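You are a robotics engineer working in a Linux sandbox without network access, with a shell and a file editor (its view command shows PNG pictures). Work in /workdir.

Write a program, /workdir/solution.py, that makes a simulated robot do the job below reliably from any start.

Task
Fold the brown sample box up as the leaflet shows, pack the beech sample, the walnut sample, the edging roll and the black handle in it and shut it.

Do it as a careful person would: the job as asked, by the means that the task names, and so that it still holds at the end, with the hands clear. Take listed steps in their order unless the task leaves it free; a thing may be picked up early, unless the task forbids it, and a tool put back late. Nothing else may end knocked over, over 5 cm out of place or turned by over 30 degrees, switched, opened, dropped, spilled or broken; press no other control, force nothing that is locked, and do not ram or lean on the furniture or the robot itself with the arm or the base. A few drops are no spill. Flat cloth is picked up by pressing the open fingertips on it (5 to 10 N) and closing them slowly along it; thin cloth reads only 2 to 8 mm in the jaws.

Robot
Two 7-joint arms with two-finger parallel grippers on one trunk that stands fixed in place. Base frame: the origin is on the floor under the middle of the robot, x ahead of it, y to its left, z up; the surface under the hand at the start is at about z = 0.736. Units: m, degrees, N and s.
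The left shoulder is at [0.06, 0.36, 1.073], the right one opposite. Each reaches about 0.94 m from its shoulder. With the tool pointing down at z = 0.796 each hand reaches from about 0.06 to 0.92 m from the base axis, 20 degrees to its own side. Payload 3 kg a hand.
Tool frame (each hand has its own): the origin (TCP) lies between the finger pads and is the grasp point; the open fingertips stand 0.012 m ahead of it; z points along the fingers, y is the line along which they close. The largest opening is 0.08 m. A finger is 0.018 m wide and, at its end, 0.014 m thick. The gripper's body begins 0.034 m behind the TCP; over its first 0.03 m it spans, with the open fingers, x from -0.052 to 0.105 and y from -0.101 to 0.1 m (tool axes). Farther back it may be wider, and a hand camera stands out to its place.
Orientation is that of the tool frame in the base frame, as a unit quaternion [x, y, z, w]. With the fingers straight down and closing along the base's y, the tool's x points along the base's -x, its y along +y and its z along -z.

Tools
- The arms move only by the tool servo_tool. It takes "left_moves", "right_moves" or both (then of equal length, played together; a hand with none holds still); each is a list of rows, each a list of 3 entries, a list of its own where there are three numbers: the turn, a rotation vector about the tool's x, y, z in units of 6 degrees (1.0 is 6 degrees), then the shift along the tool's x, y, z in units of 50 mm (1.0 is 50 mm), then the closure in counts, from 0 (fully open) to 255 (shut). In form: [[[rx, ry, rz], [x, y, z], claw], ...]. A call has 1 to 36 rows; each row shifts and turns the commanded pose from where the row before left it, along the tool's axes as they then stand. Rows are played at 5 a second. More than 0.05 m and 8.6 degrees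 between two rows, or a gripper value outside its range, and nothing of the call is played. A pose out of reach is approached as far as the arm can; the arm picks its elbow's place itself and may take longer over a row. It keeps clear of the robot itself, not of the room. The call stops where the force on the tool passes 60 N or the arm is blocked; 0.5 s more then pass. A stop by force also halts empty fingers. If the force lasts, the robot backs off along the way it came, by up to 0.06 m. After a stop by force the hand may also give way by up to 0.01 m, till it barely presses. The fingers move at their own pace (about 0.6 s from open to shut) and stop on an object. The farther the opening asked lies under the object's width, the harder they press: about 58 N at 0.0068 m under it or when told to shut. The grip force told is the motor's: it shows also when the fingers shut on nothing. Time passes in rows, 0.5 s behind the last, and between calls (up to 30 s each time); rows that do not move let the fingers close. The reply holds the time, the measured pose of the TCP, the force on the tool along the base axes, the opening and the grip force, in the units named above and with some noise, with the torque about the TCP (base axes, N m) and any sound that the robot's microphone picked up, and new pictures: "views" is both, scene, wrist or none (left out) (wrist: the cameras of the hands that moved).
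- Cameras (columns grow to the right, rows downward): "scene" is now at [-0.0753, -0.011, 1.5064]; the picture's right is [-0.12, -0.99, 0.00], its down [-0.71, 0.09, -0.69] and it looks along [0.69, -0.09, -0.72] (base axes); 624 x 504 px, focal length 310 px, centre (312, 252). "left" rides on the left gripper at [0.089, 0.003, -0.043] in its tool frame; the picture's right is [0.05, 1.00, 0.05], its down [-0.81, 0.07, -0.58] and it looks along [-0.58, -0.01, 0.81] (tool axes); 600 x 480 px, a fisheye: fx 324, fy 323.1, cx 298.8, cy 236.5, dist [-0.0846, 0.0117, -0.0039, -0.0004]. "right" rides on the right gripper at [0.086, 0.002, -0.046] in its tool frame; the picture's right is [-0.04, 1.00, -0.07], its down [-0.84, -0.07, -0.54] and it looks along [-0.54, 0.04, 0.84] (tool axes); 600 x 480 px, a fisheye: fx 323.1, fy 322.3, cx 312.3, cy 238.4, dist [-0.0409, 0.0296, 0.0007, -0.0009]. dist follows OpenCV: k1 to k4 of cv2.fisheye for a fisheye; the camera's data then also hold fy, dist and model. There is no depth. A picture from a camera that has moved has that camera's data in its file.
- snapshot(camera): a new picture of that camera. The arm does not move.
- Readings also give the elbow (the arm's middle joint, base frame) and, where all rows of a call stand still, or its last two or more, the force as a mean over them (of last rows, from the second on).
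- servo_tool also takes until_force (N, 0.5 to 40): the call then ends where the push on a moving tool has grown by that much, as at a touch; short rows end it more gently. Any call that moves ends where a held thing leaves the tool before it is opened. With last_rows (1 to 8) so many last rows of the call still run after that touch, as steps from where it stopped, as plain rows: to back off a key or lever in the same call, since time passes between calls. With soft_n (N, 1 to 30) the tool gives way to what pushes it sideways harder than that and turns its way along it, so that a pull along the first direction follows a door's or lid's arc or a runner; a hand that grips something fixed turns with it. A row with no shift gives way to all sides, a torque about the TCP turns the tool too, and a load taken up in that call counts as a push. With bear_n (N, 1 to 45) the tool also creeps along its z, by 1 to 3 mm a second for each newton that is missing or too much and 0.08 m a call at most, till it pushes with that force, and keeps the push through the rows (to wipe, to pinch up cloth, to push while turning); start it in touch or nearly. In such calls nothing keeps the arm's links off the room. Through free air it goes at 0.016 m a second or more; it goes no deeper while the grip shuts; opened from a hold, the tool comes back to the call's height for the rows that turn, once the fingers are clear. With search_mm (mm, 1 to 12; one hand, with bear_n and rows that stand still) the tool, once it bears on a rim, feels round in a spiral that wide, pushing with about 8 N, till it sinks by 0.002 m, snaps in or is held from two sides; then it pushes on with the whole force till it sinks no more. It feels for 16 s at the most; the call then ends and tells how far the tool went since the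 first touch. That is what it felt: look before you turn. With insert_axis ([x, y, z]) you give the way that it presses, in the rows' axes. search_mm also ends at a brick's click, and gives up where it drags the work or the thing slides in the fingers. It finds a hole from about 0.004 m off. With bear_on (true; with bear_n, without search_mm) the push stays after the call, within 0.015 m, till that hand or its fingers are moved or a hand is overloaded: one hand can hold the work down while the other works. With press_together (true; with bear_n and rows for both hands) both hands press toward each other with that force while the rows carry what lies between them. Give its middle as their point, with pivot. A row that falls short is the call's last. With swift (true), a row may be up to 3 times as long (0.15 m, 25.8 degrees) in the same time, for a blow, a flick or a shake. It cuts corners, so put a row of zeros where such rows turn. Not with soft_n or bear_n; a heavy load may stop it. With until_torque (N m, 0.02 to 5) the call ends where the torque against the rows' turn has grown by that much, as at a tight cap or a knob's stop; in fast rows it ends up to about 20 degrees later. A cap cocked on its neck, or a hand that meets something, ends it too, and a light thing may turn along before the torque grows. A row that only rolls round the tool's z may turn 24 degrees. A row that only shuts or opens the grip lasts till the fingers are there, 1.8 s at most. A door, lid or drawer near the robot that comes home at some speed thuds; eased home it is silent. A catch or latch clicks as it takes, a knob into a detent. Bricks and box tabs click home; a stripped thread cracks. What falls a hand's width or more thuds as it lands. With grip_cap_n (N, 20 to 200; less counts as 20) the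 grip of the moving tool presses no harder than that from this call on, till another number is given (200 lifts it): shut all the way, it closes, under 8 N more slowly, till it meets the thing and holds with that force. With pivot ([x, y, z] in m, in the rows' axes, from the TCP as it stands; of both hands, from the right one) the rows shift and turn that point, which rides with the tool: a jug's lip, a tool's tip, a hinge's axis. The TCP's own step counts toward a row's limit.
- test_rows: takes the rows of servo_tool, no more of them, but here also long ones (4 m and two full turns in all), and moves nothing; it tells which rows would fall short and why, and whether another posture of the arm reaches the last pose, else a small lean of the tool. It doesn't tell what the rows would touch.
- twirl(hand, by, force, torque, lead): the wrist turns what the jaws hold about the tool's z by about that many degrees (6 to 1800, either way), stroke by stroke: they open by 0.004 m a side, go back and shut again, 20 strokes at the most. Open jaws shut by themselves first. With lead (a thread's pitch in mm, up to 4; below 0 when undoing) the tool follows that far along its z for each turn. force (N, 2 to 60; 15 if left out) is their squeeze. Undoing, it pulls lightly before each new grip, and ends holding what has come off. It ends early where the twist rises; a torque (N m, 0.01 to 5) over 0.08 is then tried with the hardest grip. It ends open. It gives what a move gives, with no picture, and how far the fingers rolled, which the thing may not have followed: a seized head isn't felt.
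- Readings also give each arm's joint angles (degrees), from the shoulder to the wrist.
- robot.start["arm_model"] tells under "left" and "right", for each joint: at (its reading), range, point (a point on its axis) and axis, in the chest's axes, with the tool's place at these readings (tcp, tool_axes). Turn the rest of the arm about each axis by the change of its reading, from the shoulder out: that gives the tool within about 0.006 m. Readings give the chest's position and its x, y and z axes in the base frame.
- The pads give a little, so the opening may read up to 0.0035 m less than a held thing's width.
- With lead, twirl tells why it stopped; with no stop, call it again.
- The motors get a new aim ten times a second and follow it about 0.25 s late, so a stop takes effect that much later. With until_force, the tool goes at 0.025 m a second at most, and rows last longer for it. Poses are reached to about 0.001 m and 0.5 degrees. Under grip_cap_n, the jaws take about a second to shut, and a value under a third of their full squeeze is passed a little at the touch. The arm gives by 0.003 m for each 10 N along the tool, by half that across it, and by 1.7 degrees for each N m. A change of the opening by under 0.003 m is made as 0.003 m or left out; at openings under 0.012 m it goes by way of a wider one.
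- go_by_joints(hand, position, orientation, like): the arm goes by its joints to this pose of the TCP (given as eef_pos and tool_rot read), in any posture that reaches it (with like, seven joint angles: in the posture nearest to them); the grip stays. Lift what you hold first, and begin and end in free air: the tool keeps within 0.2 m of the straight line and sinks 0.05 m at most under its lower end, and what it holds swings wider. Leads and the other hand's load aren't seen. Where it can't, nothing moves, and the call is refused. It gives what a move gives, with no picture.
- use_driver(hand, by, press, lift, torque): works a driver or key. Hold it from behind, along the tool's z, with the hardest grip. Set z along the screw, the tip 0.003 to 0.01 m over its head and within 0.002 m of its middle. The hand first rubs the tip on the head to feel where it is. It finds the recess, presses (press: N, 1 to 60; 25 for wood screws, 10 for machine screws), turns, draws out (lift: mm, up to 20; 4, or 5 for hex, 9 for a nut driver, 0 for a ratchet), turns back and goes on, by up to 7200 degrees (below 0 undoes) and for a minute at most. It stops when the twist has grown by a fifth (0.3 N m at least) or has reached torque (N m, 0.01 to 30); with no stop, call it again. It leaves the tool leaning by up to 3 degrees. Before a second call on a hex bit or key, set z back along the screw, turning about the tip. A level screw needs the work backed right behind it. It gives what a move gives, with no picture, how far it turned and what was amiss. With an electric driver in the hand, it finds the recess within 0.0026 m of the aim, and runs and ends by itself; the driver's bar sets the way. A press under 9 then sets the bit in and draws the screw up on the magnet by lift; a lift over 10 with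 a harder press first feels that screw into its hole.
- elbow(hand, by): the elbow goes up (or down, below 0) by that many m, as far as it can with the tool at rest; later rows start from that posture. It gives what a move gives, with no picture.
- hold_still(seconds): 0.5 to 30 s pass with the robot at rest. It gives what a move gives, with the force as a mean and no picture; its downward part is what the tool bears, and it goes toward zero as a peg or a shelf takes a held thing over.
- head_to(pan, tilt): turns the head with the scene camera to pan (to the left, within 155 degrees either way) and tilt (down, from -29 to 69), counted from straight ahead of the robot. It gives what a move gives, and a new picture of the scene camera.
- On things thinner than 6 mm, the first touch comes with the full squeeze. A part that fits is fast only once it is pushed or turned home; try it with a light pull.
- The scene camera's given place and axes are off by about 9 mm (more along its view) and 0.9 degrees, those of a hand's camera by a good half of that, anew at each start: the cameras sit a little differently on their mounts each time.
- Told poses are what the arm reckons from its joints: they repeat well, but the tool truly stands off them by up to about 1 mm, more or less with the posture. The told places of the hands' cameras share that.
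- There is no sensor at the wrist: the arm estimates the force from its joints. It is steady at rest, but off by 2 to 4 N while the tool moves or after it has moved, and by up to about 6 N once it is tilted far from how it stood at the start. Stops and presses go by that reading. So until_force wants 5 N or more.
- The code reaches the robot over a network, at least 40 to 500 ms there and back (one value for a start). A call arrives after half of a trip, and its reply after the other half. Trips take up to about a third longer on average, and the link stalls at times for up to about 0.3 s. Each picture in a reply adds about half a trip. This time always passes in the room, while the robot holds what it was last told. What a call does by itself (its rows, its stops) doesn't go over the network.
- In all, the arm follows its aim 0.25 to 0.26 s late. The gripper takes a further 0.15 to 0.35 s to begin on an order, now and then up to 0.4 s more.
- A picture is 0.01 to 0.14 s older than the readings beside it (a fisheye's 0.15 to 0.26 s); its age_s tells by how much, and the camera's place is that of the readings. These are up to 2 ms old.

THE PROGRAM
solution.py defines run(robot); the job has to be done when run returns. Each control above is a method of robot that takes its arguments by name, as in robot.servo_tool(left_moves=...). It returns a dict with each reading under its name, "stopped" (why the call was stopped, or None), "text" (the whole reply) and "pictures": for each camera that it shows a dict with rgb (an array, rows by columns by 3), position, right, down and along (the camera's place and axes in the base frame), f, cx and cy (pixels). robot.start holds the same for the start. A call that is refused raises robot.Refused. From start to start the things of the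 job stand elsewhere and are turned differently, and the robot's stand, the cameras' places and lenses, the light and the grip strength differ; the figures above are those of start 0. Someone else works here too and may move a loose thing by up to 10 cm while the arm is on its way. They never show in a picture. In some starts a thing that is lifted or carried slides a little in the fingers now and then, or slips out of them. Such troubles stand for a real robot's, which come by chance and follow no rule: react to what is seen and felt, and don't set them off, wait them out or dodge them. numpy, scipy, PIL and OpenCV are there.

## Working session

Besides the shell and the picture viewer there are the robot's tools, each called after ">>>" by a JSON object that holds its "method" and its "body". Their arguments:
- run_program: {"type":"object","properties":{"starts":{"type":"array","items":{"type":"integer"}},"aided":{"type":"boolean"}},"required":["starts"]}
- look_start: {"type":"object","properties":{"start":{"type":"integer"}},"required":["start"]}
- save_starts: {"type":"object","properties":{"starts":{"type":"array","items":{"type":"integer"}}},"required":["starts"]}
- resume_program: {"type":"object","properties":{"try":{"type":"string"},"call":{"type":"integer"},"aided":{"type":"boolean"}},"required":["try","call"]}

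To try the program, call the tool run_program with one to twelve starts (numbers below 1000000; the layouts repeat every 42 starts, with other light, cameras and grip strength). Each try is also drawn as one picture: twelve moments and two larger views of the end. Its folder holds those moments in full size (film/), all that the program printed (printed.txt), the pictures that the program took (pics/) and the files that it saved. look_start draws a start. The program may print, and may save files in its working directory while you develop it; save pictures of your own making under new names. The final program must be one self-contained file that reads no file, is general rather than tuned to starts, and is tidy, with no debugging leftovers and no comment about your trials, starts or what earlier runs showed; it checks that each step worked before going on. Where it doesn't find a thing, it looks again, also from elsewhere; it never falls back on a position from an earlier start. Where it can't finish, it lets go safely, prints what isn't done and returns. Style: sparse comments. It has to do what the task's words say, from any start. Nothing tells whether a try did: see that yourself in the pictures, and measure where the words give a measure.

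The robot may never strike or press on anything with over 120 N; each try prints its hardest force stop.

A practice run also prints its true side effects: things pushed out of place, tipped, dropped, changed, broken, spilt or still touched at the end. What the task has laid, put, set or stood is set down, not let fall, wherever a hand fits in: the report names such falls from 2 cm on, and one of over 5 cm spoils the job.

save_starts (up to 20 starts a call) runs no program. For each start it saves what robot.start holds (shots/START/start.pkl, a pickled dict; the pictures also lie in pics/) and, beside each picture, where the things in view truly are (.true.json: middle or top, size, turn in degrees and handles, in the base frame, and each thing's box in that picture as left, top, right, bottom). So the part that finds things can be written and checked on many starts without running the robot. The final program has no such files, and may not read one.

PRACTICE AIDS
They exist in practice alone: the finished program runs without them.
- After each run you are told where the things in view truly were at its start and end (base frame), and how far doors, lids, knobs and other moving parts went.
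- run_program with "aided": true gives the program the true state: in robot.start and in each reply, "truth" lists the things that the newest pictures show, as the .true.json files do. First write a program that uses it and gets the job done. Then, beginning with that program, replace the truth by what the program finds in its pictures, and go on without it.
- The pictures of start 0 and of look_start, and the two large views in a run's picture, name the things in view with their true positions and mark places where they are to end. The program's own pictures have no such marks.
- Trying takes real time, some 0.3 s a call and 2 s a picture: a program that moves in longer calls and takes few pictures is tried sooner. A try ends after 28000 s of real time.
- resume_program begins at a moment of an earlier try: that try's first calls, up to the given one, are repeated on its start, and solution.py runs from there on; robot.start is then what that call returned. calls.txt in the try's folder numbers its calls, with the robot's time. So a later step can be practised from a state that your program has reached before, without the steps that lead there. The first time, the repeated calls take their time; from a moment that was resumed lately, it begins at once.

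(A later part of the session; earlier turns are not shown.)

```bash
cd /workdir && sed -n 1,420p src/f_job.py
```

```text
SIDES_PLACE, FRONT_PLACE, WINGS_PLACE, LID_PLACE = (540, 110, 100), (500, 140, 128), (660, 100, 100), (550, 70, 10)
SLOTS = {'beech sample': (-10, 39, 273), 'walnut sample': (-1, -31, 272),
         'edging roll': (46, 22, 207), 'black handle': (-52, -19, 275)}
AJAR = {'back': 78, 'lid': 52, 'flap': 58}
SPRUNG_FRONT = {'front': 48, 'top': 55, 'inner': 45}
WING_Y = 238
DWELL = 7


def lid_point(back, lid, along, inward=0.0):
    (cb, sb), (c, s) = cs(back), cs(back + lid)
    return np.array([0, END_Y + WALL * cb + along * c - inward * s, CARD / 2 + WALL * sb + along * s + inward * c])


class Job(Workplace):
    # Holding and moving the box

    def hold(self, hand, spot, R, against=(0, 0), force=33, level=CARD):
        free = hand.force
        self.touch(hand, spot, R, level=level)
        hand.shift(-force / 3 * UP, step=4)
        felt = self.box[:3, :3].T @ hand.force
        deeper = np.clip((force - felt[2] + free[2]) / 2.5, -3, 19 - hand.give[2])
        self.shift(hand, (*(felt[:2] + 3 * np.array(against)) / 3.5, -deeper), step=3)

    def pinch(self, s, y, azimuth, lean=0, z=30):
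        hand, R = self.hands[s], down(azimuth, lean)
        hand.move(self.at((s * 90, y, 80), R, 50), self.at((s * 90, y, 62), R, 50), step=20)
        self.require(hand.lower(*self.at((s * 88, y, z), R)), 'the fingers did not pass the side wall')
        hand.move(self.at((s * SIDE_X, y, z), R, 25))
        hand.grip(0, grip_cap_n=30, may_stop=True)
        self.require(1 < hand.gap < 6, 'the side wall is not between the fingers')

    def let_go(self, hand, height=90):
        hand.grip(50, may_stop=True)
        self.rise(hand, height)

    def carry(self, place):
        hand, first, last = self.right, self.box, self.on_bench(*place)
        grasp = inverse(first) @ hand.aim
        count = 1 + int(max(abs(place[2] - self.yaw) / 4, np.linalg.norm(last[:3, 3] - first[:3, 3]) / 15))
        hand.move(*[(pose(UP) @ blend(first, last, k / count) @ grasp, None) for k in range(1, count + 1)],
                  may_stop=True)
        reached = hand.aim @ inverse(grasp)
        self.box = self.on_bench(*reached[:2, 3], heading(reached))

    def place_box(self, place):
        right, goal = self.right, self.on_bench(*place)
        for _ in range(4):
            if np.linalg.norm(self.box[:3, 3] - goal[:3, 3]) < 20 and abs(self.yaw - place[2]) < 5:
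                return
            azimuth, y = (90, 30) if min(self.yaw, place[2]) > 75 else (270, -30)
            y, lean = (y, 10) if place is SIDES_PLACE else (0, 0)
            self.rest(self.left)
            right.travel(*self.at((-70, y, 130), down(azimuth, lean), 80))
            self.look(right)
            self.pinch(-1, y, azimuth, lean)
            if self.folds['side', 1] < 45:
                self.carry(self.first_place())
            self.carry(place)
            self.let_go(right)
            right.travel(*self.at((-50, y, 130), down(azimuth), 80))
            self.look(right)
        raise Failed('the box could not be moved into place')

    def first_place(self):
        return (np.interp(self.yaw, (60, 100, 145), (580, 540, 500)),
                np.interp(self.yaw, (20, 70, 110, 145), (150, 110, 110, 130)), self.yaw)

    def front_place(self):
        """Where the front wall is folded, drawn back if the left hand would meet the leaflet's stand."""
        x, y, yaw = FRONT_PLACE
        T = self.on_bench(x, y, yaw) @ pose((-18, -209, 13), rx(20) @ down(0), TIP)
        return x - max(0, 15 - self.stand.distance(apply(T, BODY_POINTS))), y, yaw

    def first_fold(self):
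        """Where along the first side the right hand works and how it is turned; where and how the left holds."""
        if self.yaw > 90:
            return 50, 90, (55, -22), down(-30, 15)
        if self.yaw > 40:
            return -50, 90 if self.yaw > 75 else 270, (55, 28), down(30, 15)
        return -50, 270, (52, 68), down(60, 15)

    def slide_blank(self):
        """Draws the blank nearer under the fingertips if the first fold is out of reach."""
        left = self.left
        for _ in range(10):
            self.hover(left, apply(self.box, (0, 30, 0)), 180, 150)
            self.look(left)
            along, azimuth, spot, R = self.first_fold()
            side = self.hinge(('side', -1), along, azimuth)
            holds = [self.at((*spot, z), R)[0] for z in (0, 130)]
            if (left.reaches(*holds) and self.right.reaches(side(65, 0)[0], side(0, 0)[0], side(-45, 0, 15)[0])
                    and self.stand.distance(apply(holds[0], BODY_POINTS)) > 8):
                return
            way = self.on_bench(*self.first_place())[:3, 3] - self.box[:3, 3]
            self.hold(left, (0, 30), down(180 - self.yaw, 10), force=22)
            left.shift(way * min(1, 60 / np.linalg.norm(way)), step=4)
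            self.rise(left, 40)
        raise Failed('the blank lies out of reach')

    # Folding

    def hinge(self, name, along, azimuth):
        """Gives waypoints for the shut fingers' inner edge: (out from the crease, up, roll outward)."""
        _, crease, direction, _ = PANELS[name]
        frame = pose((crease[0] or along, crease[1] or along, 0), rz(direction))
        tip = (0, -14 * np.sign(cs(azimuth - direction)[1]), 12)
        R = down(azimuth - direction)
        return lambda out, up, roll=0: (self.box @ frame @ pose((out, 0, up), ry(roll) @ R, tip), 0)

    def lever(self, hand, name, spot, width, squeeze):
        """Lifts a flat panel's edge by the friction of a fingertip pressed against it."""
        outward = self.box[:3, :3] @ rz(PANELS[name][2])[:, 0]
        hand.move(spot(width + 10, 25), spot(width + 10, 8), step=25)
        hand.move(spot(width + 10, -2), step=1.2)
        bench = self.height(hand)
        hand.move(spot(width + 10, bench), spot(width + 7, bench), step=1.5)
        free, reach = hand.force @ outward, width - 2
        for _ in range(6):
            hand.move(spot(reach, bench - 0.3), step=3)
            give = hand.give @ outward
            pressed = (give + (hand.force @ outward - free) / 3.4) / 2
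            if pressed > squeeze:
                break
            reach = max(width - 16, reach - squeeze - 0.9 + max(pressed, 0))
        crease, radius = reach + give - width, width - give

        def arc(angle, extra=0):
            c, s = cs(angle)
            return spot(crease + (radius + extra) * c + CARD * s, bench - 1.2 + (radius + extra) * s, 0.15 * angle)

        hand.move(*[arc(angle) for angle in range(6, 49, 6)], *[arc(48)] * 12)
        hand.move(arc(36, 2), arc(26, 6), spot(crease + width + 6, 12, 8))
        if pressed > squeeze / 2:
            self.box = pose(np.clip(crease, -5, 5) * outward) @ self.box

    def fold_over(self, hand, spot, width, top):
        """Pushes a lifted panel on to the angle `top` and keeps it there while the crease sets."""
        def push(angle):
            c, s = cs(angle)
            roll = np.interp(angle, (20, 50, 95, 125, 160), (14, 22, 26, 24, 17))
            return spot((width - 10) * c + 1.5 * s, 1.5 + (width - 10) * s - 1.5 * c, roll)

        hand.move(spot(width + 4, 6, 10), spot(width - 6, 7, 12), *map(push, np.linspace(20, top - 12, 9)), step=6)
        hand.move(push(top), step=3)
        self.rig.wait(DWELL)
        hand.move(*map(push, np.linspace(top, top / 2, 5)), step=10)
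        hand.move(spot(40, 40, 25), spot(45, 80, 10), spot(42, 110, 10))

    def stand_up(self, hand, name, along, azimuth, width, top, least):
        middle = self.hinge(name, {'side': along / 5, 'wing': WING_Y}.get(name[0], along), azimuth)
        spot = self.hinge(name, along, azimuth)
        hand.travel(*spot(width + 10, 110))
        if self.folds[name]:
            self.measure_fold(self.view(hand), name)
        for squeeze in (3.5, 4.5):
            if self.folds[name] < 22:
                self.lever(hand, name, middle, width, squeeze)
            self.folds[name] = 0.57 * top
            self.fold_over(hand, spot, width, top)
            if self.measure_fold(self.view(hand), name) > least:
                return
        raise Failed('a panel does not stand up')

    def fold_side(self, s):
        if s < 0:
            self.slide_blank()
            along, azimuth, spot, R = self.first_fold()
        else:
            self.place_box(SIDES_PLACE)
            along, azimuth, spot, R = -52, 90, (-40, 35), down(150)
        holder = self.hands[-s]
        holder.travel(*self.at((*spot, 130), R, 80))
        self.look(holder)
        self.hold(holder, spot, R, (s, 0))
        self.stand_up(self.hands[s], ('side', s), along, azimuth, WALL, 161, 78)
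        self.folds['ear', s, 1] = self.folds['ear', s, -1] = -26
        self.shift(self.hands[s], (s * 60, 0, 0))
        self.rise(holder, 100)

    def fold_ear(self, s, e):
        hand, outward, top = self.hands[s], np.array([0.0, e, 0.0]), 153 + 3 * e
        c, sn = cs(86)
        upward, inward = np.array([s * c, 0, sn]), np.array([-s * sn, 0, c])

        def push(angle, up, roll, jaw, off=0, radius=43):
            c, sn = cs(angle)
            behind = 1.5 + off + 7 * abs(c) + 9 * abs(sn)
            point = (s * SIDE_X, e * EAR_Y, 1.5) + up * upward + radius * (c * outward + sn * inward)
            return self.at(point + behind * (sn * outward - c * inward), ry(s * roll) @ down(90), jaw,
                           (0, -s * (jaw / 2 + 7), 12))

        def over(angle, up=25):
            return push(angle, up, 5, 52, radius=40)

        self.place_box(SIDES_PLACE)
        self.part_hands()
        self.rig.move({other: other.route(*self.at((side * 160, side * s * e * 90, 120), down(90), 50))
                       for side, other in self.hands.items()})
        self.left.settle()
        self.right.settle()
        self.look(self.hands[s * e])
        self.pinch(-s, -e * 45, 90)
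        hand.move(push(-30, 85, 19, 0, 10), push(-30, 21, 19, 0, 10), step=20)
        hand.move(*[push(angle, 21, 19, 0) for angle in range(-30, 81, 10)])
        hand.move(push(88, 24, 8, 0), push(88, 24, 6, 26), *[push(88, 24, 5, 52)] * 2)
        hand.move(*map(over, np.linspace(100, top, 6)))
        self.rig.wait(DWELL)
        hand.move(*map(over, np.linspace(top, 60, 6)), over(60, 100))
        self.folds['ear', s, e] = 90
        self.let_go(self.hands[-s])
        self.part_hands()
        self.shift(self.hands[-s], (-s * 130, 0, 0))
        hand.move(self.at((s * 50, 10 + 35 * e, 130), down(90), 80))
        self.look(hand, ('side', s), ('ear', s, e))
        self.require(self.folds['ear', s, e] > 70, 'the ear does not stay in')

    def part_hands(self):
        paths = {}
        for s, hand in self.hands.items():
            way = max(0, 170 - s * apply(inverse(self.box), hand.aim[:3, 3])[0])
            paths[hand] = [(pose(s * way * self.box[:3, 0]) @ hand.aim, None)]
        self.rig.move(paths)

    def astride(self, y, z, roll, width, jaw=None):
        """The left fingers either side of the front wall, the outer one's tip at y and z."""
        return self.at((30, y, z), rx(roll) @ down(0), width if jaw is None else jaw, (0, width / 2, 12))

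    def raise_front(self):
        """Lifts the box to get the left fingers under the front panels, then rolls these over the ears."""
        left, right = self.left, self.right
        holding = right.aim

        def outer(x, y, z, roll, jaw):
            return self.at((x, y, z), rx(roll) @ down(0), jaw, (0, -jaw / 2 - 14, 12))

        def lift(by):
            return pose(self.box[:3, :3] @ (0.08 * max(by, 0), 0, by)) @ holding, None

        def wall(angle):
            radius, (c, s) = np.interp(angle, (15, 40, 60, 90), (93, 91, 91, 92)), cs(angle)
            return outer(np.interp(angle, (30, 90), (-18, 30)), -END_Y - radius * c, radius * s,
                         min(30, 0.4 * angle + 17), np.interp(angle, (45, 85), (0, 44)))

        def rim(angle):
            c, s = cs(angle)
            return outer(30, -83 + 42 * s - 1.5 * c, 50.4 + 42 * c + 1.5 * s, 30, 44)

        self.rig.move({left: [outer(-18, -195, 60, 20, 0), outer(-18, -195, 13, 20, 0)], right: [lift(0), lift(40)]},
                      step=15)
        left.move(outer(-18, -178, 13, 20, 0), step=5)
        self.rig.move({left: [outer(-18, -173, 22, 22, 0)], right: [lift(-4)]}, step=5)
        self.require(right.give[2] < 12, 'the box slid in the fingers')
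        left.move(*map(wall, range(15, 86, 5)))
        left.move(*map(rim, range(6, 61, 6)))

    def lock_front(self):
        """Squeezes the inner wall against the ears and presses its tabs into their slots. True if they click."""
        left, clicks = self.left, self.rig.clicks
        for step in ((-88, 38, 30, 44), (-86, 32, 26, 44), (-86, 30, 18, 44), (-86, 28, 10, 39), (-85, 26, 0, 34),
                     (-84, 20, 0, 28), (-84, 7, -3, 28), (-83, 11, -3, 28)):
            left.follow(self.astride(*step), step=6, swing=4, grip_cap_n=200)
            if left.give[2] > 9:
                return False
        for _ in range(16):
            left.move(*[self.astride(-83, 11, -1, width, 0) for width in np.linspace(left.gap - 8, 10, 8)],
                      may_stop=True)
            self.rig.wait(3)
            if left.gap < 10.2:
                break
            left.move(self.astride(-83, 11, -1, left.gap + 6), may_stop=True)
        if not 4 < left.gap < 10.2:
            return False
        left.move(*[self.astride(-83, 10, 0, 10, 0)] * 3, grip_cap_n=20, may_stop=True)
        for z in (0, -4, -7, -10):
            left.move(self.astride(-83, z, 0, 10, 0), step=1.5, may_stop=True)
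            if left.force[2] > 38:
                break
        self.rig.wait(2)
        left.grip(40, may_stop=True)
        self.rise(left, 80)
        self.hold(left, (15, -113), down(0), level=WALL + CARD)
        self.rig.wait(1)
        self.rise(left, 80)
        return self.rig.clicks > clicks

    def fold_front(self):
        left, right = self.left, self.right
        self.place_box(self.front_place())
        right.travel(*self.at((-80, 45, 110), down(90, 20)))
        self.pinch(-1, 45, 90, 20)
        left.travel(*self.at((40, -200, 120), down(0), 80))
        self.look(left)
        if self.folds['front']:
            left.move(*[self.astride(y, z, 30, 44) for y, z in ((-180, 100), (-180, 44), (-97, 44))], step=8)
        else:
            self.raise_front()
        untouched, self.folds = self.folds, {**self.folds, **SPRUNG_FRONT}
        if not self.lock_front():
            if left.gap < 4:
                self.folds = untouched
            left.grip(70, may_stop=True)
            self.rise(left)
            raise Failed('the tabs did not click home')
        self.folds.update({name: 90 for wall in ('front', ('side', 1), ('side', -1)) for name in carried_by(wall)})
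        left.move(self.astride(-83, 130, 0, 10, 80))
        self.look(left)
        self.rest(left)
        self.let_go(right)

    def straddle(self, s, angle, jaw, radius, aside=0, **folds):
        """The jaws either side of a wing folded to `angle`, their tips at `radius` from its crease."""
        folds = {**self.folds, **folds}
        crease = self.box @ panel_frames(folds)['lid'] @ pose((s * WING_X, WING_Y, CARD / 2), ry(s * (90 - angle)))
        return crease @ pose((s * aside, 0, radius), down(90, min(20, 0.7 * folds['back'] - 3)), TIP), jaw

    def look_at_lid(self, hand, *changed):
        self.rise(hand, 230)
        hand.travel(*self.at((90 * hand.side, 170, 230), down(90 - 90 * hand.side), 80))
        self.look(hand, 'back', *changed)

    def steady(self, hand, y, lean=0):
        hand.travel(*self.at((70 * hand.side, -20, 130), down(90), 80))
        self.look(hand)
        self.pinch(hand.side, y, 90, lean)

    def leave(self, hand):
        self.let_go(hand, 130)
        self.shift(hand, (130 * hand.side, 0, 0))

    def fold_back(self):
        """Lifts the box to get a right finger under the lid's edge, then swings the back wall up with the lid."""
        left, right = self.left, self.right

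        def under(back, lid=0, lift=0, off=0, out=0):
            angle = np.interp(back, (10, 35), (54, 25))
            c, s = cs(angle)
            T, jaw = self.straddle(-1, angle, 80, 42 * c - 22 + out, 42 * s - 40 + off, back=back, lid=lid)
            return pose(lift * UP) @ T, jaw

        self.place_box(WINGS_PLACE)
        right.travel(*self.at((-190, 200, 170), down(90), 80))
        self.steady(left, -45, -17)
        lowered = pose(-3 * UP) @ left.aim
        left.shift(48 * UP, step=8)
        right.travel(*under(-2, 0, 48, 10, 90))
        right.move(under(-2, 0, 48, 10), under(-2, 0, 48), step=12)
        self.rig.move({left: [(lowered, None)], right: [under(16, 3)]}, step=4)
        self.require(left.give[2] < 10, 'the box slid in the fingers')
        right.move(*[under(back, back / 8) for back in range(20, 91, 5)])
        self.rig.wait(DWELL)
        self.folds['back'] = 40
        right.move(*map(under, range(90, 35, -6)), under(36, out=65))
        self.leave(left)
        self.look_at_lid(right)
        self.require(self.folds['back'] > 28, 'the back wall does not stay up')

    def raise_wing(self, s):
        """Takes a wing loosely between the jaws and turns it up, so that a finger will fit under it."""
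        hand, holder, slot = self.hands[s], self.hands[-s], partial(self.straddle, s)
        self.steady(holder, -20)
        self.look(hand, 'back')
        hand.travel(*slot(35, 80, 110))
        hand.move(slot(35, 80, 50), slot(35, 80, 18), step=12)
        hand.follow(*[slot(angle, 8, 22) for angle in range(35, 86, 10)])
        self.rig.wait(DWELL)
        self.folds['wing', s] = 40
        hand.follow(*[slot(angle, 34, 22) for angle in (85, 65, 45)])
        hand.move(slot(45, 34, 90), step=12)
        self.leave(holder)

    def lay_lid_down(self, holder, spot, R, against):
        """Tips the box back till its lid lies on the bench, and holds it there."""
        def on_lid(angle, off=0):
            lid = self.box @ panel_frames({**self.folds, 'back': angle})['lid']
            return lid @ pose((*spot, CARD + off), R, (9, 0, 12)), 60

        back = self.folds['back']
        holder.travel(*on_lid(back, 90))
        holder.move(on_lid(back, 12), step=20)
        self.tipped, self.folds['back'] = back, 0
        holder.move(*map(on_lid, np.linspace(back, 4, 8)), step=8)
        self.hold(holder, spot, R, against)

    def tip_forward(self, hand):
        """Nudges the tipped box by its back ears till it stands on its base again."""
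        R, back = down(90 if self.yaw > 75 else 270), self.tipped
        self.rise(hand, step=12)
        for _ in range(4):
            hand.travel(*self.at((0, 124, 130), R, 80))
            hand.move(*[self.at((0, y, z), R) for y, z in ((124, 9), (117, 9), (98, 24), (96, 55), (90, 130))], step=8)
            hand.travel(*self.at((0, 10, 170), R))
            if self.stands_upright(hand, back):
                self.tipped, self.folds['back'] = 0, back
                return
        raise Failed('the box stays tipped back')

    def fold_wing(self, s):
        hand, holder, name = self.hands[s], self.hands[-s], ('wing', s)
        spot, R = ((68, 208), down(0, 18)) if s < 0 else ((-45, 168), down(180, 15))
        self.place_box(WINGS_PLACE)
        self.rest(holder)
        self.look_at_lid(hand, name)
        if self.folds[name] < 26:
            self.raise_wing(s)
        self.rest(hand)
        self.look_at_lid(holder)
        self.lay_lid_down(holder, spot, R, (s, 0))
        self.stand_up(hand, name, 240 + 5 * s, 90, 42.1, 158, 80)
        self.rest(hand)
        self.tip_forward(holder)

    def fold_flap(self):
        left, right = self.left, self.right
        self.place_box(LID_PLACE)
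        right.travel(*self.at((0, 70, 170), down(270), 80))
        self.look(right, 'back')
```

```bash
cd /workdir && sed -n 420,771p src/f_job.py
```

```text
        self.look(right, 'back')
        self.lay_lid_down(right, (0, 175), down(270, 10), (0, 1))
        self.stand_up(left, 'flap', 0, 180, 41.9, 102, 40)
        self.shift(left, (0, 60, 20))
        self.rest(left)
        self.tip_forward(right)
        self.look_inside()

    def look_inside(self):
        self.right.travel(*self.at((0, 10, 130), down(270), 80))
        self.look(self.right)

    # Packing

    def obstacles(self, name):
        blocks = [self.stand] + [item for other, item in self.items.items() if other != name]
        if self.folds['front'] > 45:
            walls = [(SIDE_X, 0, 4, 166), (-SIDE_X, 0, 4, 166), (0, -EAR_Y, 176, 10), (0, EAR_Y, 176, 4)]
            blocks += [Block(self.box @ pose((x, y, 0)), (length, width, 50)) for x, y, length, width in walls]
            blocks.append(Block(self.box @ pose((0, END_Y, 0), rx(self.folds['back']), (0, -165, 0)), (170, 170, 45)))
        return blocks

    def grasps(self, name, leans):
        """Yields (cost, pose in the item's frame, opening, width) for the ways to take an item."""
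        length, width, height = self.items[name].size
        sides = [(0, width), (180, width)] + [(90, length), (270, length)] * bool(any(leans) and length < 70)
        skews = (0, 20, -20, 40, -40)[:1 if not any(leans) else 5 if name == 'black handle' else 3]
        ways = [(side + skew, (span + 18 * abs(cs(skew)[1])) / cs(skew)[0], abs(skew) / 2 + (span - width) / 2)
                for (side, span), skew in product(sides, skews)]
        if name == 'edging roll':
            ways = [(azimuth, width, 0) for azimuth in range(0, 360, 20)]
        for (azimuth, span, cost), lean, spare in product(ways, leans, (30, 14)):
            for short in (0, 10) if lean < -20 and name != 'edging roll' else (0,):
                grasp = pose((0, 0, 0.36 * height), down(azimuth, lean), (9 * np.sign(lean), 0, 12))
                grasp[:2, 3] -= apply(grasp, (0, 0, 6))[:2] + short * np.array(cs(90 * round(azimuth / 90)))
                yield cost + abs(lean) / 2 + (spare < 20) * 4 + short, grasp, min(80, span + spare)

    def best_grasp(self, hand, name, leans=(0,)):
        item, options = self.items[name], []
        for cost, grasp, jaw in self.grasps(name, leans):
            T = item.frame @ grasp
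            room = clearance(apply(T, gripper_points(jaw)), self.obstacles(name))
            twist = abs(wrap(heading(T) - hand.mid_azimuth))
            if room > 1 and twist < 140:
                options.append((cost + 2 * max(0, 12 - room) + twist / 40, grasp, jaw))
        for _, grasp, jaw in sorted(options, key=lambda option: option[0]):
            if hand.reaches(item.frame @ grasp, self.above(item.frame @ grasp)):
                return grasp, jaw
        return None

    @staticmethod
    def above(T):
        return pose(30 * UP) @ T @ pose((0, 0, -70))

    def work_zone(self):
        """Distance map (5 mm cells from x = 0, y = -700) to all that the box and the fingers will sweep."""
        outline = np.array([(*corner, 0) for panel in PANELS.values() for corner in panel[3]])
        stops = [self.box] + [self.on_bench(*place) for place in
                              (self.first_place(), SIDES_PLACE, self.front_place(), WINGS_PLACE, LID_PLACE)]
        along = self.first_fold()[0]
        shapes = [apply(stops[0], [(-175, along - 12, 0), (-175, along + 12, 0), (0, along, 0)]),
                  apply(stops[4], [(-205, WING_Y - 15, 0), (-205, WING_Y + 45, 0), (0, WING_Y, 0)])]
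        for leg, (first, last) in enumerate(zip(stops, stops[1:])):
            shape = outline if leg < 3 else np.maximum(outline, (-200, -85, 0))
            shapes += [apply(blend(first, last, share), shape) for share in np.linspace(0, 1, 16)]
        free = np.ones((280, 240), np.uint8)
        for shape in shapes:
            cv2.fillConvexPoly(free, cv2.convexHull(np.round((shape[:, :2] + (0, 700)) / 5).astype(np.int32)), 0)
        distance = 5 * cv2.distanceTransform(free, cv2.DIST_L2, 5)
        return lambda points: map_coordinates(distance, [(points[:, 1] + 700) / 5, points[:, 0] / 5], order=1).min()

    def parking(self, hand, name, grasp, zone):
        item, options = self.items[name], []
        rightmost = min([-185] + [other.place[1] for other in self.items.values()])
        fingers = apply(grasp, gripper_points(min(80, item.size[0] + 12)))
        twist = heading(grasp)
        for x in range(440, 790, 20):
            for y in np.arange(-80, rightmost - 1, -15):
                for azimuth in 180 - hand.side * np.arange(0, 226 if hand is self.left else 181, 45):
                    spot = Block(self.on_bench(x, y, azimuth - twist), item.size)
                    points = spot.points()
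                    if zone(points) < 22:
                        continue
                    room = min(clearance(points, self.obstacles(name)) - 8,
                               clearance(apply(spot.frame, fingers), self.obstacles(name)))
                    if room > 4:
                        way = np.linalg.norm(spot.place - item.place)
                        turned = abs(azimuth - wrap(heading(item.frame @ grasp), hand.mid_azimuth))
                        options.append((way + turned / 3 + 6 * max(0, 30 - room), spot))
        for _, spot in sorted(options, key=lambda option: option[0]):
            upright = pose(spot.place + (25, 0, 0), down(250), TIP)
            if hand.reaches(spot.frame @ grasp) and self.right.reaches(upright):
                return spot
        return None

    def pick(self, hand, name, leans=(0,)):
        """Takes an item, looking at it from above and once more from close by. Gives the grasp."""
        for _ in range(6):
            plan = self.best_grasp(hand, name, leans)
            self.require(plan, f'the {name} cannot be reached')
            before = self.items[name]
            self.rest(self.hands[-hand.side])
            self.rise(hand, 110)
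            hand.travel(self.above(before.frame @ plan[0]), 80)
            self.find_item(hand, name)
            plan = self.best_grasp(hand, name, leans)
            if not plan or np.linalg.norm(self.above(self.items[name].frame @ plan[0])[:3, 3] - hand.aim[:3, 3]) > 60:
                continue
            item, (grasp, jaw) = self.items[name], plan
            T = item.frame @ grasp
            hand.move(*hand.route(self.above(T)), (T @ pose((0, 0, -26)), None), step=20)
            if self.sees_item(hand, name) and np.linalg.norm(self.items[name].place - item.place) < 9:
                self.items[name] = item
                hand.grip(jaw)
                if not hand.lower(T):
                    hand.move((self.above(T), None))
                    self.find_items(self.loose_items())
                    continue
                hand.grip(0, grip_cap_n=30, may_stop=True)
                if hand.gap > 4:
                    hand.picked_at = T
                    return grasp
                hand.grip(jaw)
            hand.move((self.above(T), None))
        raise Failed(f'the {name} could not be taken')

    def put(self, hand, T, lift):
        """Carries what the hand holds at that height over the bench and sets it down at T."""
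        hand.move((pose(UP * (hand.picked_at[2, 3] + lift - hand.aim[2, 3])) @ hand.aim, None), step=15)
        hand.move(*hand.route(pose(UP * (hand.aim[2, 3] - T[2, 3])) @ T), step=25)
        self.require(hand.gap > 4, 'the item slipped from the fingers')
        hand.move((pose(22 * UP) @ T, None), step=12)
        self.release(hand, T)
        self.rise(hand, 100)

    def release(self, hand, T):
        """Sets the item down, then shuts the jaws just above it: one that clings to a pad is felt and wiped off."""
        for wipe in (0, 3, 4, 4, 4, 4):
            hand.lower(pose(-0.5 * UP) @ T)
            hand.grip(min(80, hand.gap + 9), may_stop=True)
            clear = pose(18 * UP) @ hand.aim
            if wipe:
                hand.lower(pose(-wipe * UP) @ hand.aim)
            hand.move((clear, None), (clear, None), step=9)
            hand.grip(0, may_stop=True)
            if hand.gap < 4:
                hand.picked_at = None
                return
        raise Failed('the item clings to the fingers')

    def clear_bench(self, names=ITEMS):
        """Sets aside what lies in the way of the folding, or too far off or hemmed in for an upright grasp."""
        zone, leans = self.work_zone(), (0, 12, 18, -15, -25, -35, -42)

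        def can_move(hand, name):
            plan = self.best_grasp(hand, name, leans)
            return plan and self.parking(hand, name, plan[0], zone)

        for _ in range(8):
            todo = [name for name in names if not self.best_grasp(self.right, name)
                    or self.folds['flap'] < 20 and zone(self.items[name].points()) < 12]
            beside = [other for other in self.loose_items()
                      if any(self.items[name].distance(self.items[other].points()) < 30 for name in todo)]
            jobs = (job for group in (todo, beside) for job in product((self.right, self.left), group))
            hand, name = next((job for job in jobs if can_move(*job)), (None, None))
            if name is None:
                break
            grasp = self.pick(hand, name, leans)
            spot = self.parking(hand, name, grasp, zone)
            self.require(spot, f'there is no room for the {name}')
            self.put(hand, spot.frame @ grasp, 68 if self.folds['side', -1] > 20 else 32)
            self.items[name] = spot
            hand.grip(80)
            self.find_item(hand, name)
        self.require(not todo, f'the {" and the ".join(todo)} could not be set aside')
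        self.rest(self.right)

    def room_in_box(self, name):
        """How far an item keeps from the back wall and from where the wings and the flap will be."""
        item = self.items[name]
        points = circle(item.place, item.size[0] / 2) if name == 'edging roll' else item.points()
        return np.min((75, 73) - np.abs(apply(inverse(self.box), points)[:, :2] - (0, 5)))

    def loose_items(self):
        return [name for name in self.items if self.room_in_box(name) < -14]

    def pack(self, name):
        hand = self.right
        self.place_box(LID_PLACE)
        if not self.best_grasp(hand, name):
            if name not in self.loose_items():
                return
            self.clear_bench([name])
        grasp = self.pick(hand, name)
        x, y, azimuth = SLOTS[name]
        spot = self.box @ pose((x, y, CARD), rz(azimuth - heading(grasp)))
        self.put(hand, spot @ grasp, 68)
        self.items[name] = Block(spot, self.items[name].size)
        self.look_inside()
        self.find_item(hand, name)
        self.require(self.room_in_box(name) > -2, f'the {name} does not lie clear inside the box')

    # Shutting

    def behind_lid(self, back, lid, roll, along, jaw=0):
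        """The left fingers under the lid: by their shanks while it is low, then by their tips."""
        R = rx(-roll) @ down(180)
        if back + lid + roll < 90:
            point = lid_point(back, lid, 155, -1.5) + (155 - along) * R[:, 2]
        else:
            point = lid_point(back, lid, along, -1.5)
        return self.at(point, R, jaw, (0, -13 - jaw / 2, 12))

    def lid_swing(self, back, jaw=0):
        return self.behind_lid(back, 0, np.interp(back, (25, 40), (50, 58)),
                               np.interp(back, (25, 45, 90), (140, 120, 85)), jaw)

    def shut(self):
        left, right = self.left, self.right

        def cradle(angle):
            """The open left jaws astride the lid's crease: one finger on the back wall, one on the lid."""
            c, s = cs(180 - angle)
            roll = 180 - angle + np.degrees(np.arcsin((12.3 * c - 1.5 * s) / 80))
            return self.at((0, END_Y + 1.5, 40), rx(-roll) @ down(180), 80, (0, 40, 12))

        def tuck(angle, flap, radius=31, off=1.5):
            c, s = cs(flap)
            point = lid_point(90, angle - 90, FLAP_Y - LID_Y) + (0, radius * c + off * s, radius * s - off * c)
            return self.at(point, down(270, 25), 0, (-9, 0, 12))

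        if self.folds['lid'] < 10:
            self.place_box(LID_PLACE)
        right.travel(*self.at((0, -130, 130), down(270, 40), 60))
        self.hold(right, (0, -79), down(270, 40), force=12, level=WALL + CARD)
        left.settle()
        self.folds.update(AJAR)
        left.move(self.at((0, 340, 110), rx(-45) @ down(180), 0),
                  *[self.lid_swing(back, np.interp(back, (40, 80), (0, 80))) for back in range(25, 91, 5)])
        left.move(*[self.behind_lid(90, lid, 58, 84, 80) for lid in range(5, 31, 5)])
        left.move(*map(cradle, (125, 130, 135, 139)), step=6)
        self.rig.wait(3)
        self.shift(right, (0, 0, 8))
        right.move(self.at((0, -150, 90), down(270, 35), 0), self.at((0, -150, 165), down(270, 25)))
        left.move(*map(cradle, (144, 150, 157)), step=4)
        right.move(tuck(147, 200, off=12), tuck(157, 200, off=12), step=12)
        right.move(*[tuck(157, flap) for flap in (210, 220, 230, 240, 250, 258, 266)], step=4)
        for angle, flap, radius in ((160, 269, 31), (163, 271, 29), (166, 272, 22), (169, 272, 15)):
            self.rig.move({left: [cradle(angle)], right: [tuck(angle, flap, radius)]}, step=3)
            self.require(left.give[2] < 5, 'the lid jams')
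        self.shift(right, (0, -30, 15))
        left.move(cradle(175), cradle(180), step=3)
        self.require(left.give[2] < 6, 'something keeps the lid up')
        self.rig.wait(DWELL)
        self.shift(left, (0, 10, 25))
        self.rest(left)
        right.travel(*self.at((0, -110, 130), down(270, 10), 80))
        self.rig.wait(5)
        self.require(self.is_shut(right), 'the lid does not stay shut')
        self.rest(right)

    def is_shut(self, hand):
        """Whether the lid lies level and hides all that is in the box."""
        self.folds.update(back=90, lid=90, flap=90)
        contours = self.look(hand).contours
        sides = np.concatenate([trace([(x, 220), (x, FLAP_Y)], 0, 4) for x in (-83.4, 83.4)])
        lids = [self.box @ panel_frames({**self.folds, 'lid': angle})['lid'] for angle in range(88, 93)]
        level = any(agreement(contours, moved(lid, sides)).sum() > 0.3 * len(sides) for lid in lids)
        face = contours.project(apply(self.box, shell((-70, 70), (-55, -12), (WALL, WALL + CARD), 1.5)))
        if level and np.linalg.norm(sample(smooth(contours.field, 2), face), axis=1).mean() < 0.07:
            return True
        self.folds.update(AJAR)
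        return False

    # The whole job

    def stand_back(self):
        """Sets down what is held, lets go of the box and takes both hands away."""
        for hand in sorted((self.left, self.right), key=self.height, reverse=True):
            with suppress(Failed):
                if hand.picked_at is not None and hand.gap > 4:
                    self.put(hand, hand.picked_at, max(25, hand.aim[2, 3] - hand.picked_at[2, 3]))
            hand.picked_at = None
            with suppress(Failed):
                if 1.5 < hand.gap < 55:
                    hand.grip(min(80, hand.gap + 25), may_stop=True)
                hand.move((hand.aim @ pose((0, 0, -50)), None), step=15)
            with suppress(Failed):
                self.rest(hand)
            hand.settle()

    def take_stock(self):
        """After a failure: finds the box again, and clears away any item that has come into its way."""
        if self.tipped:
            self.tip_forward(self.right)
        try:
            self.hover(self.right, self.box[:3, 3], 250, 230)
            self.look(self.right)
        except Failed:
            self.rest(self.right)
            self.find_box()
            self.hover(self.right, self.box[:3, 3], 250, 230)
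            self.look(self.right)
        if self.folds['flap'] < 20:
            try:
                self.find_items(ITEMS)
                self.clear_bench()
            except Failed:
                self.stand_back()
        self.rest(self.right)

    def steps(self):
        yield 'finding the things', self.survey
        yield 'making room', self.clear_bench
        for s in (-1, 1):
            yield 'folding the sides', partial(self.fold_side, s)
        for s, e in ((-1, -1), (1, 1), (-1, 1), (1, -1)):
            yield 'folding the ears', partial(self.fold_ear, s, e)
        yield 'folding the front wall', self.fold_front
        yield 'folding the back wall', self.fold_back
        for s in (-1, 1):
            yield 'folding the lid wings', partial(self.fold_wing, s)
        yield 'folding the lid flap', self.fold_flap
        for name in SLOTS:
            yield f'packing the {name}', partial(self.pack, name)
        yield 'shutting the box', self.shut

    def attempt(self, step):
        """Tries a step up to five times. Gives what went wrong last, or None once it has worked."""
        problem = None
        for _ in range(5):
            try:
                if problem and step != self.survey:
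                    self.take_stock()
                step()
                return None
            except (Failed, ValueError) as failure:
                problem = str(failure)
                self.stand_back()
        return problem


def run(robot):
    job = Job(robot)
    steps = list(job.steps())
    for index, (name, step) in enumerate(steps):
        problem = job.attempt(step)
        if problem:
            remaining = dict.fromkeys(title for title, _ in steps[index:])
            print(f'Stopped while {name}: {problem}. Not done: {", ".join(remaining)}.')
            return
    print('The box is folded, packed and shut.')
```

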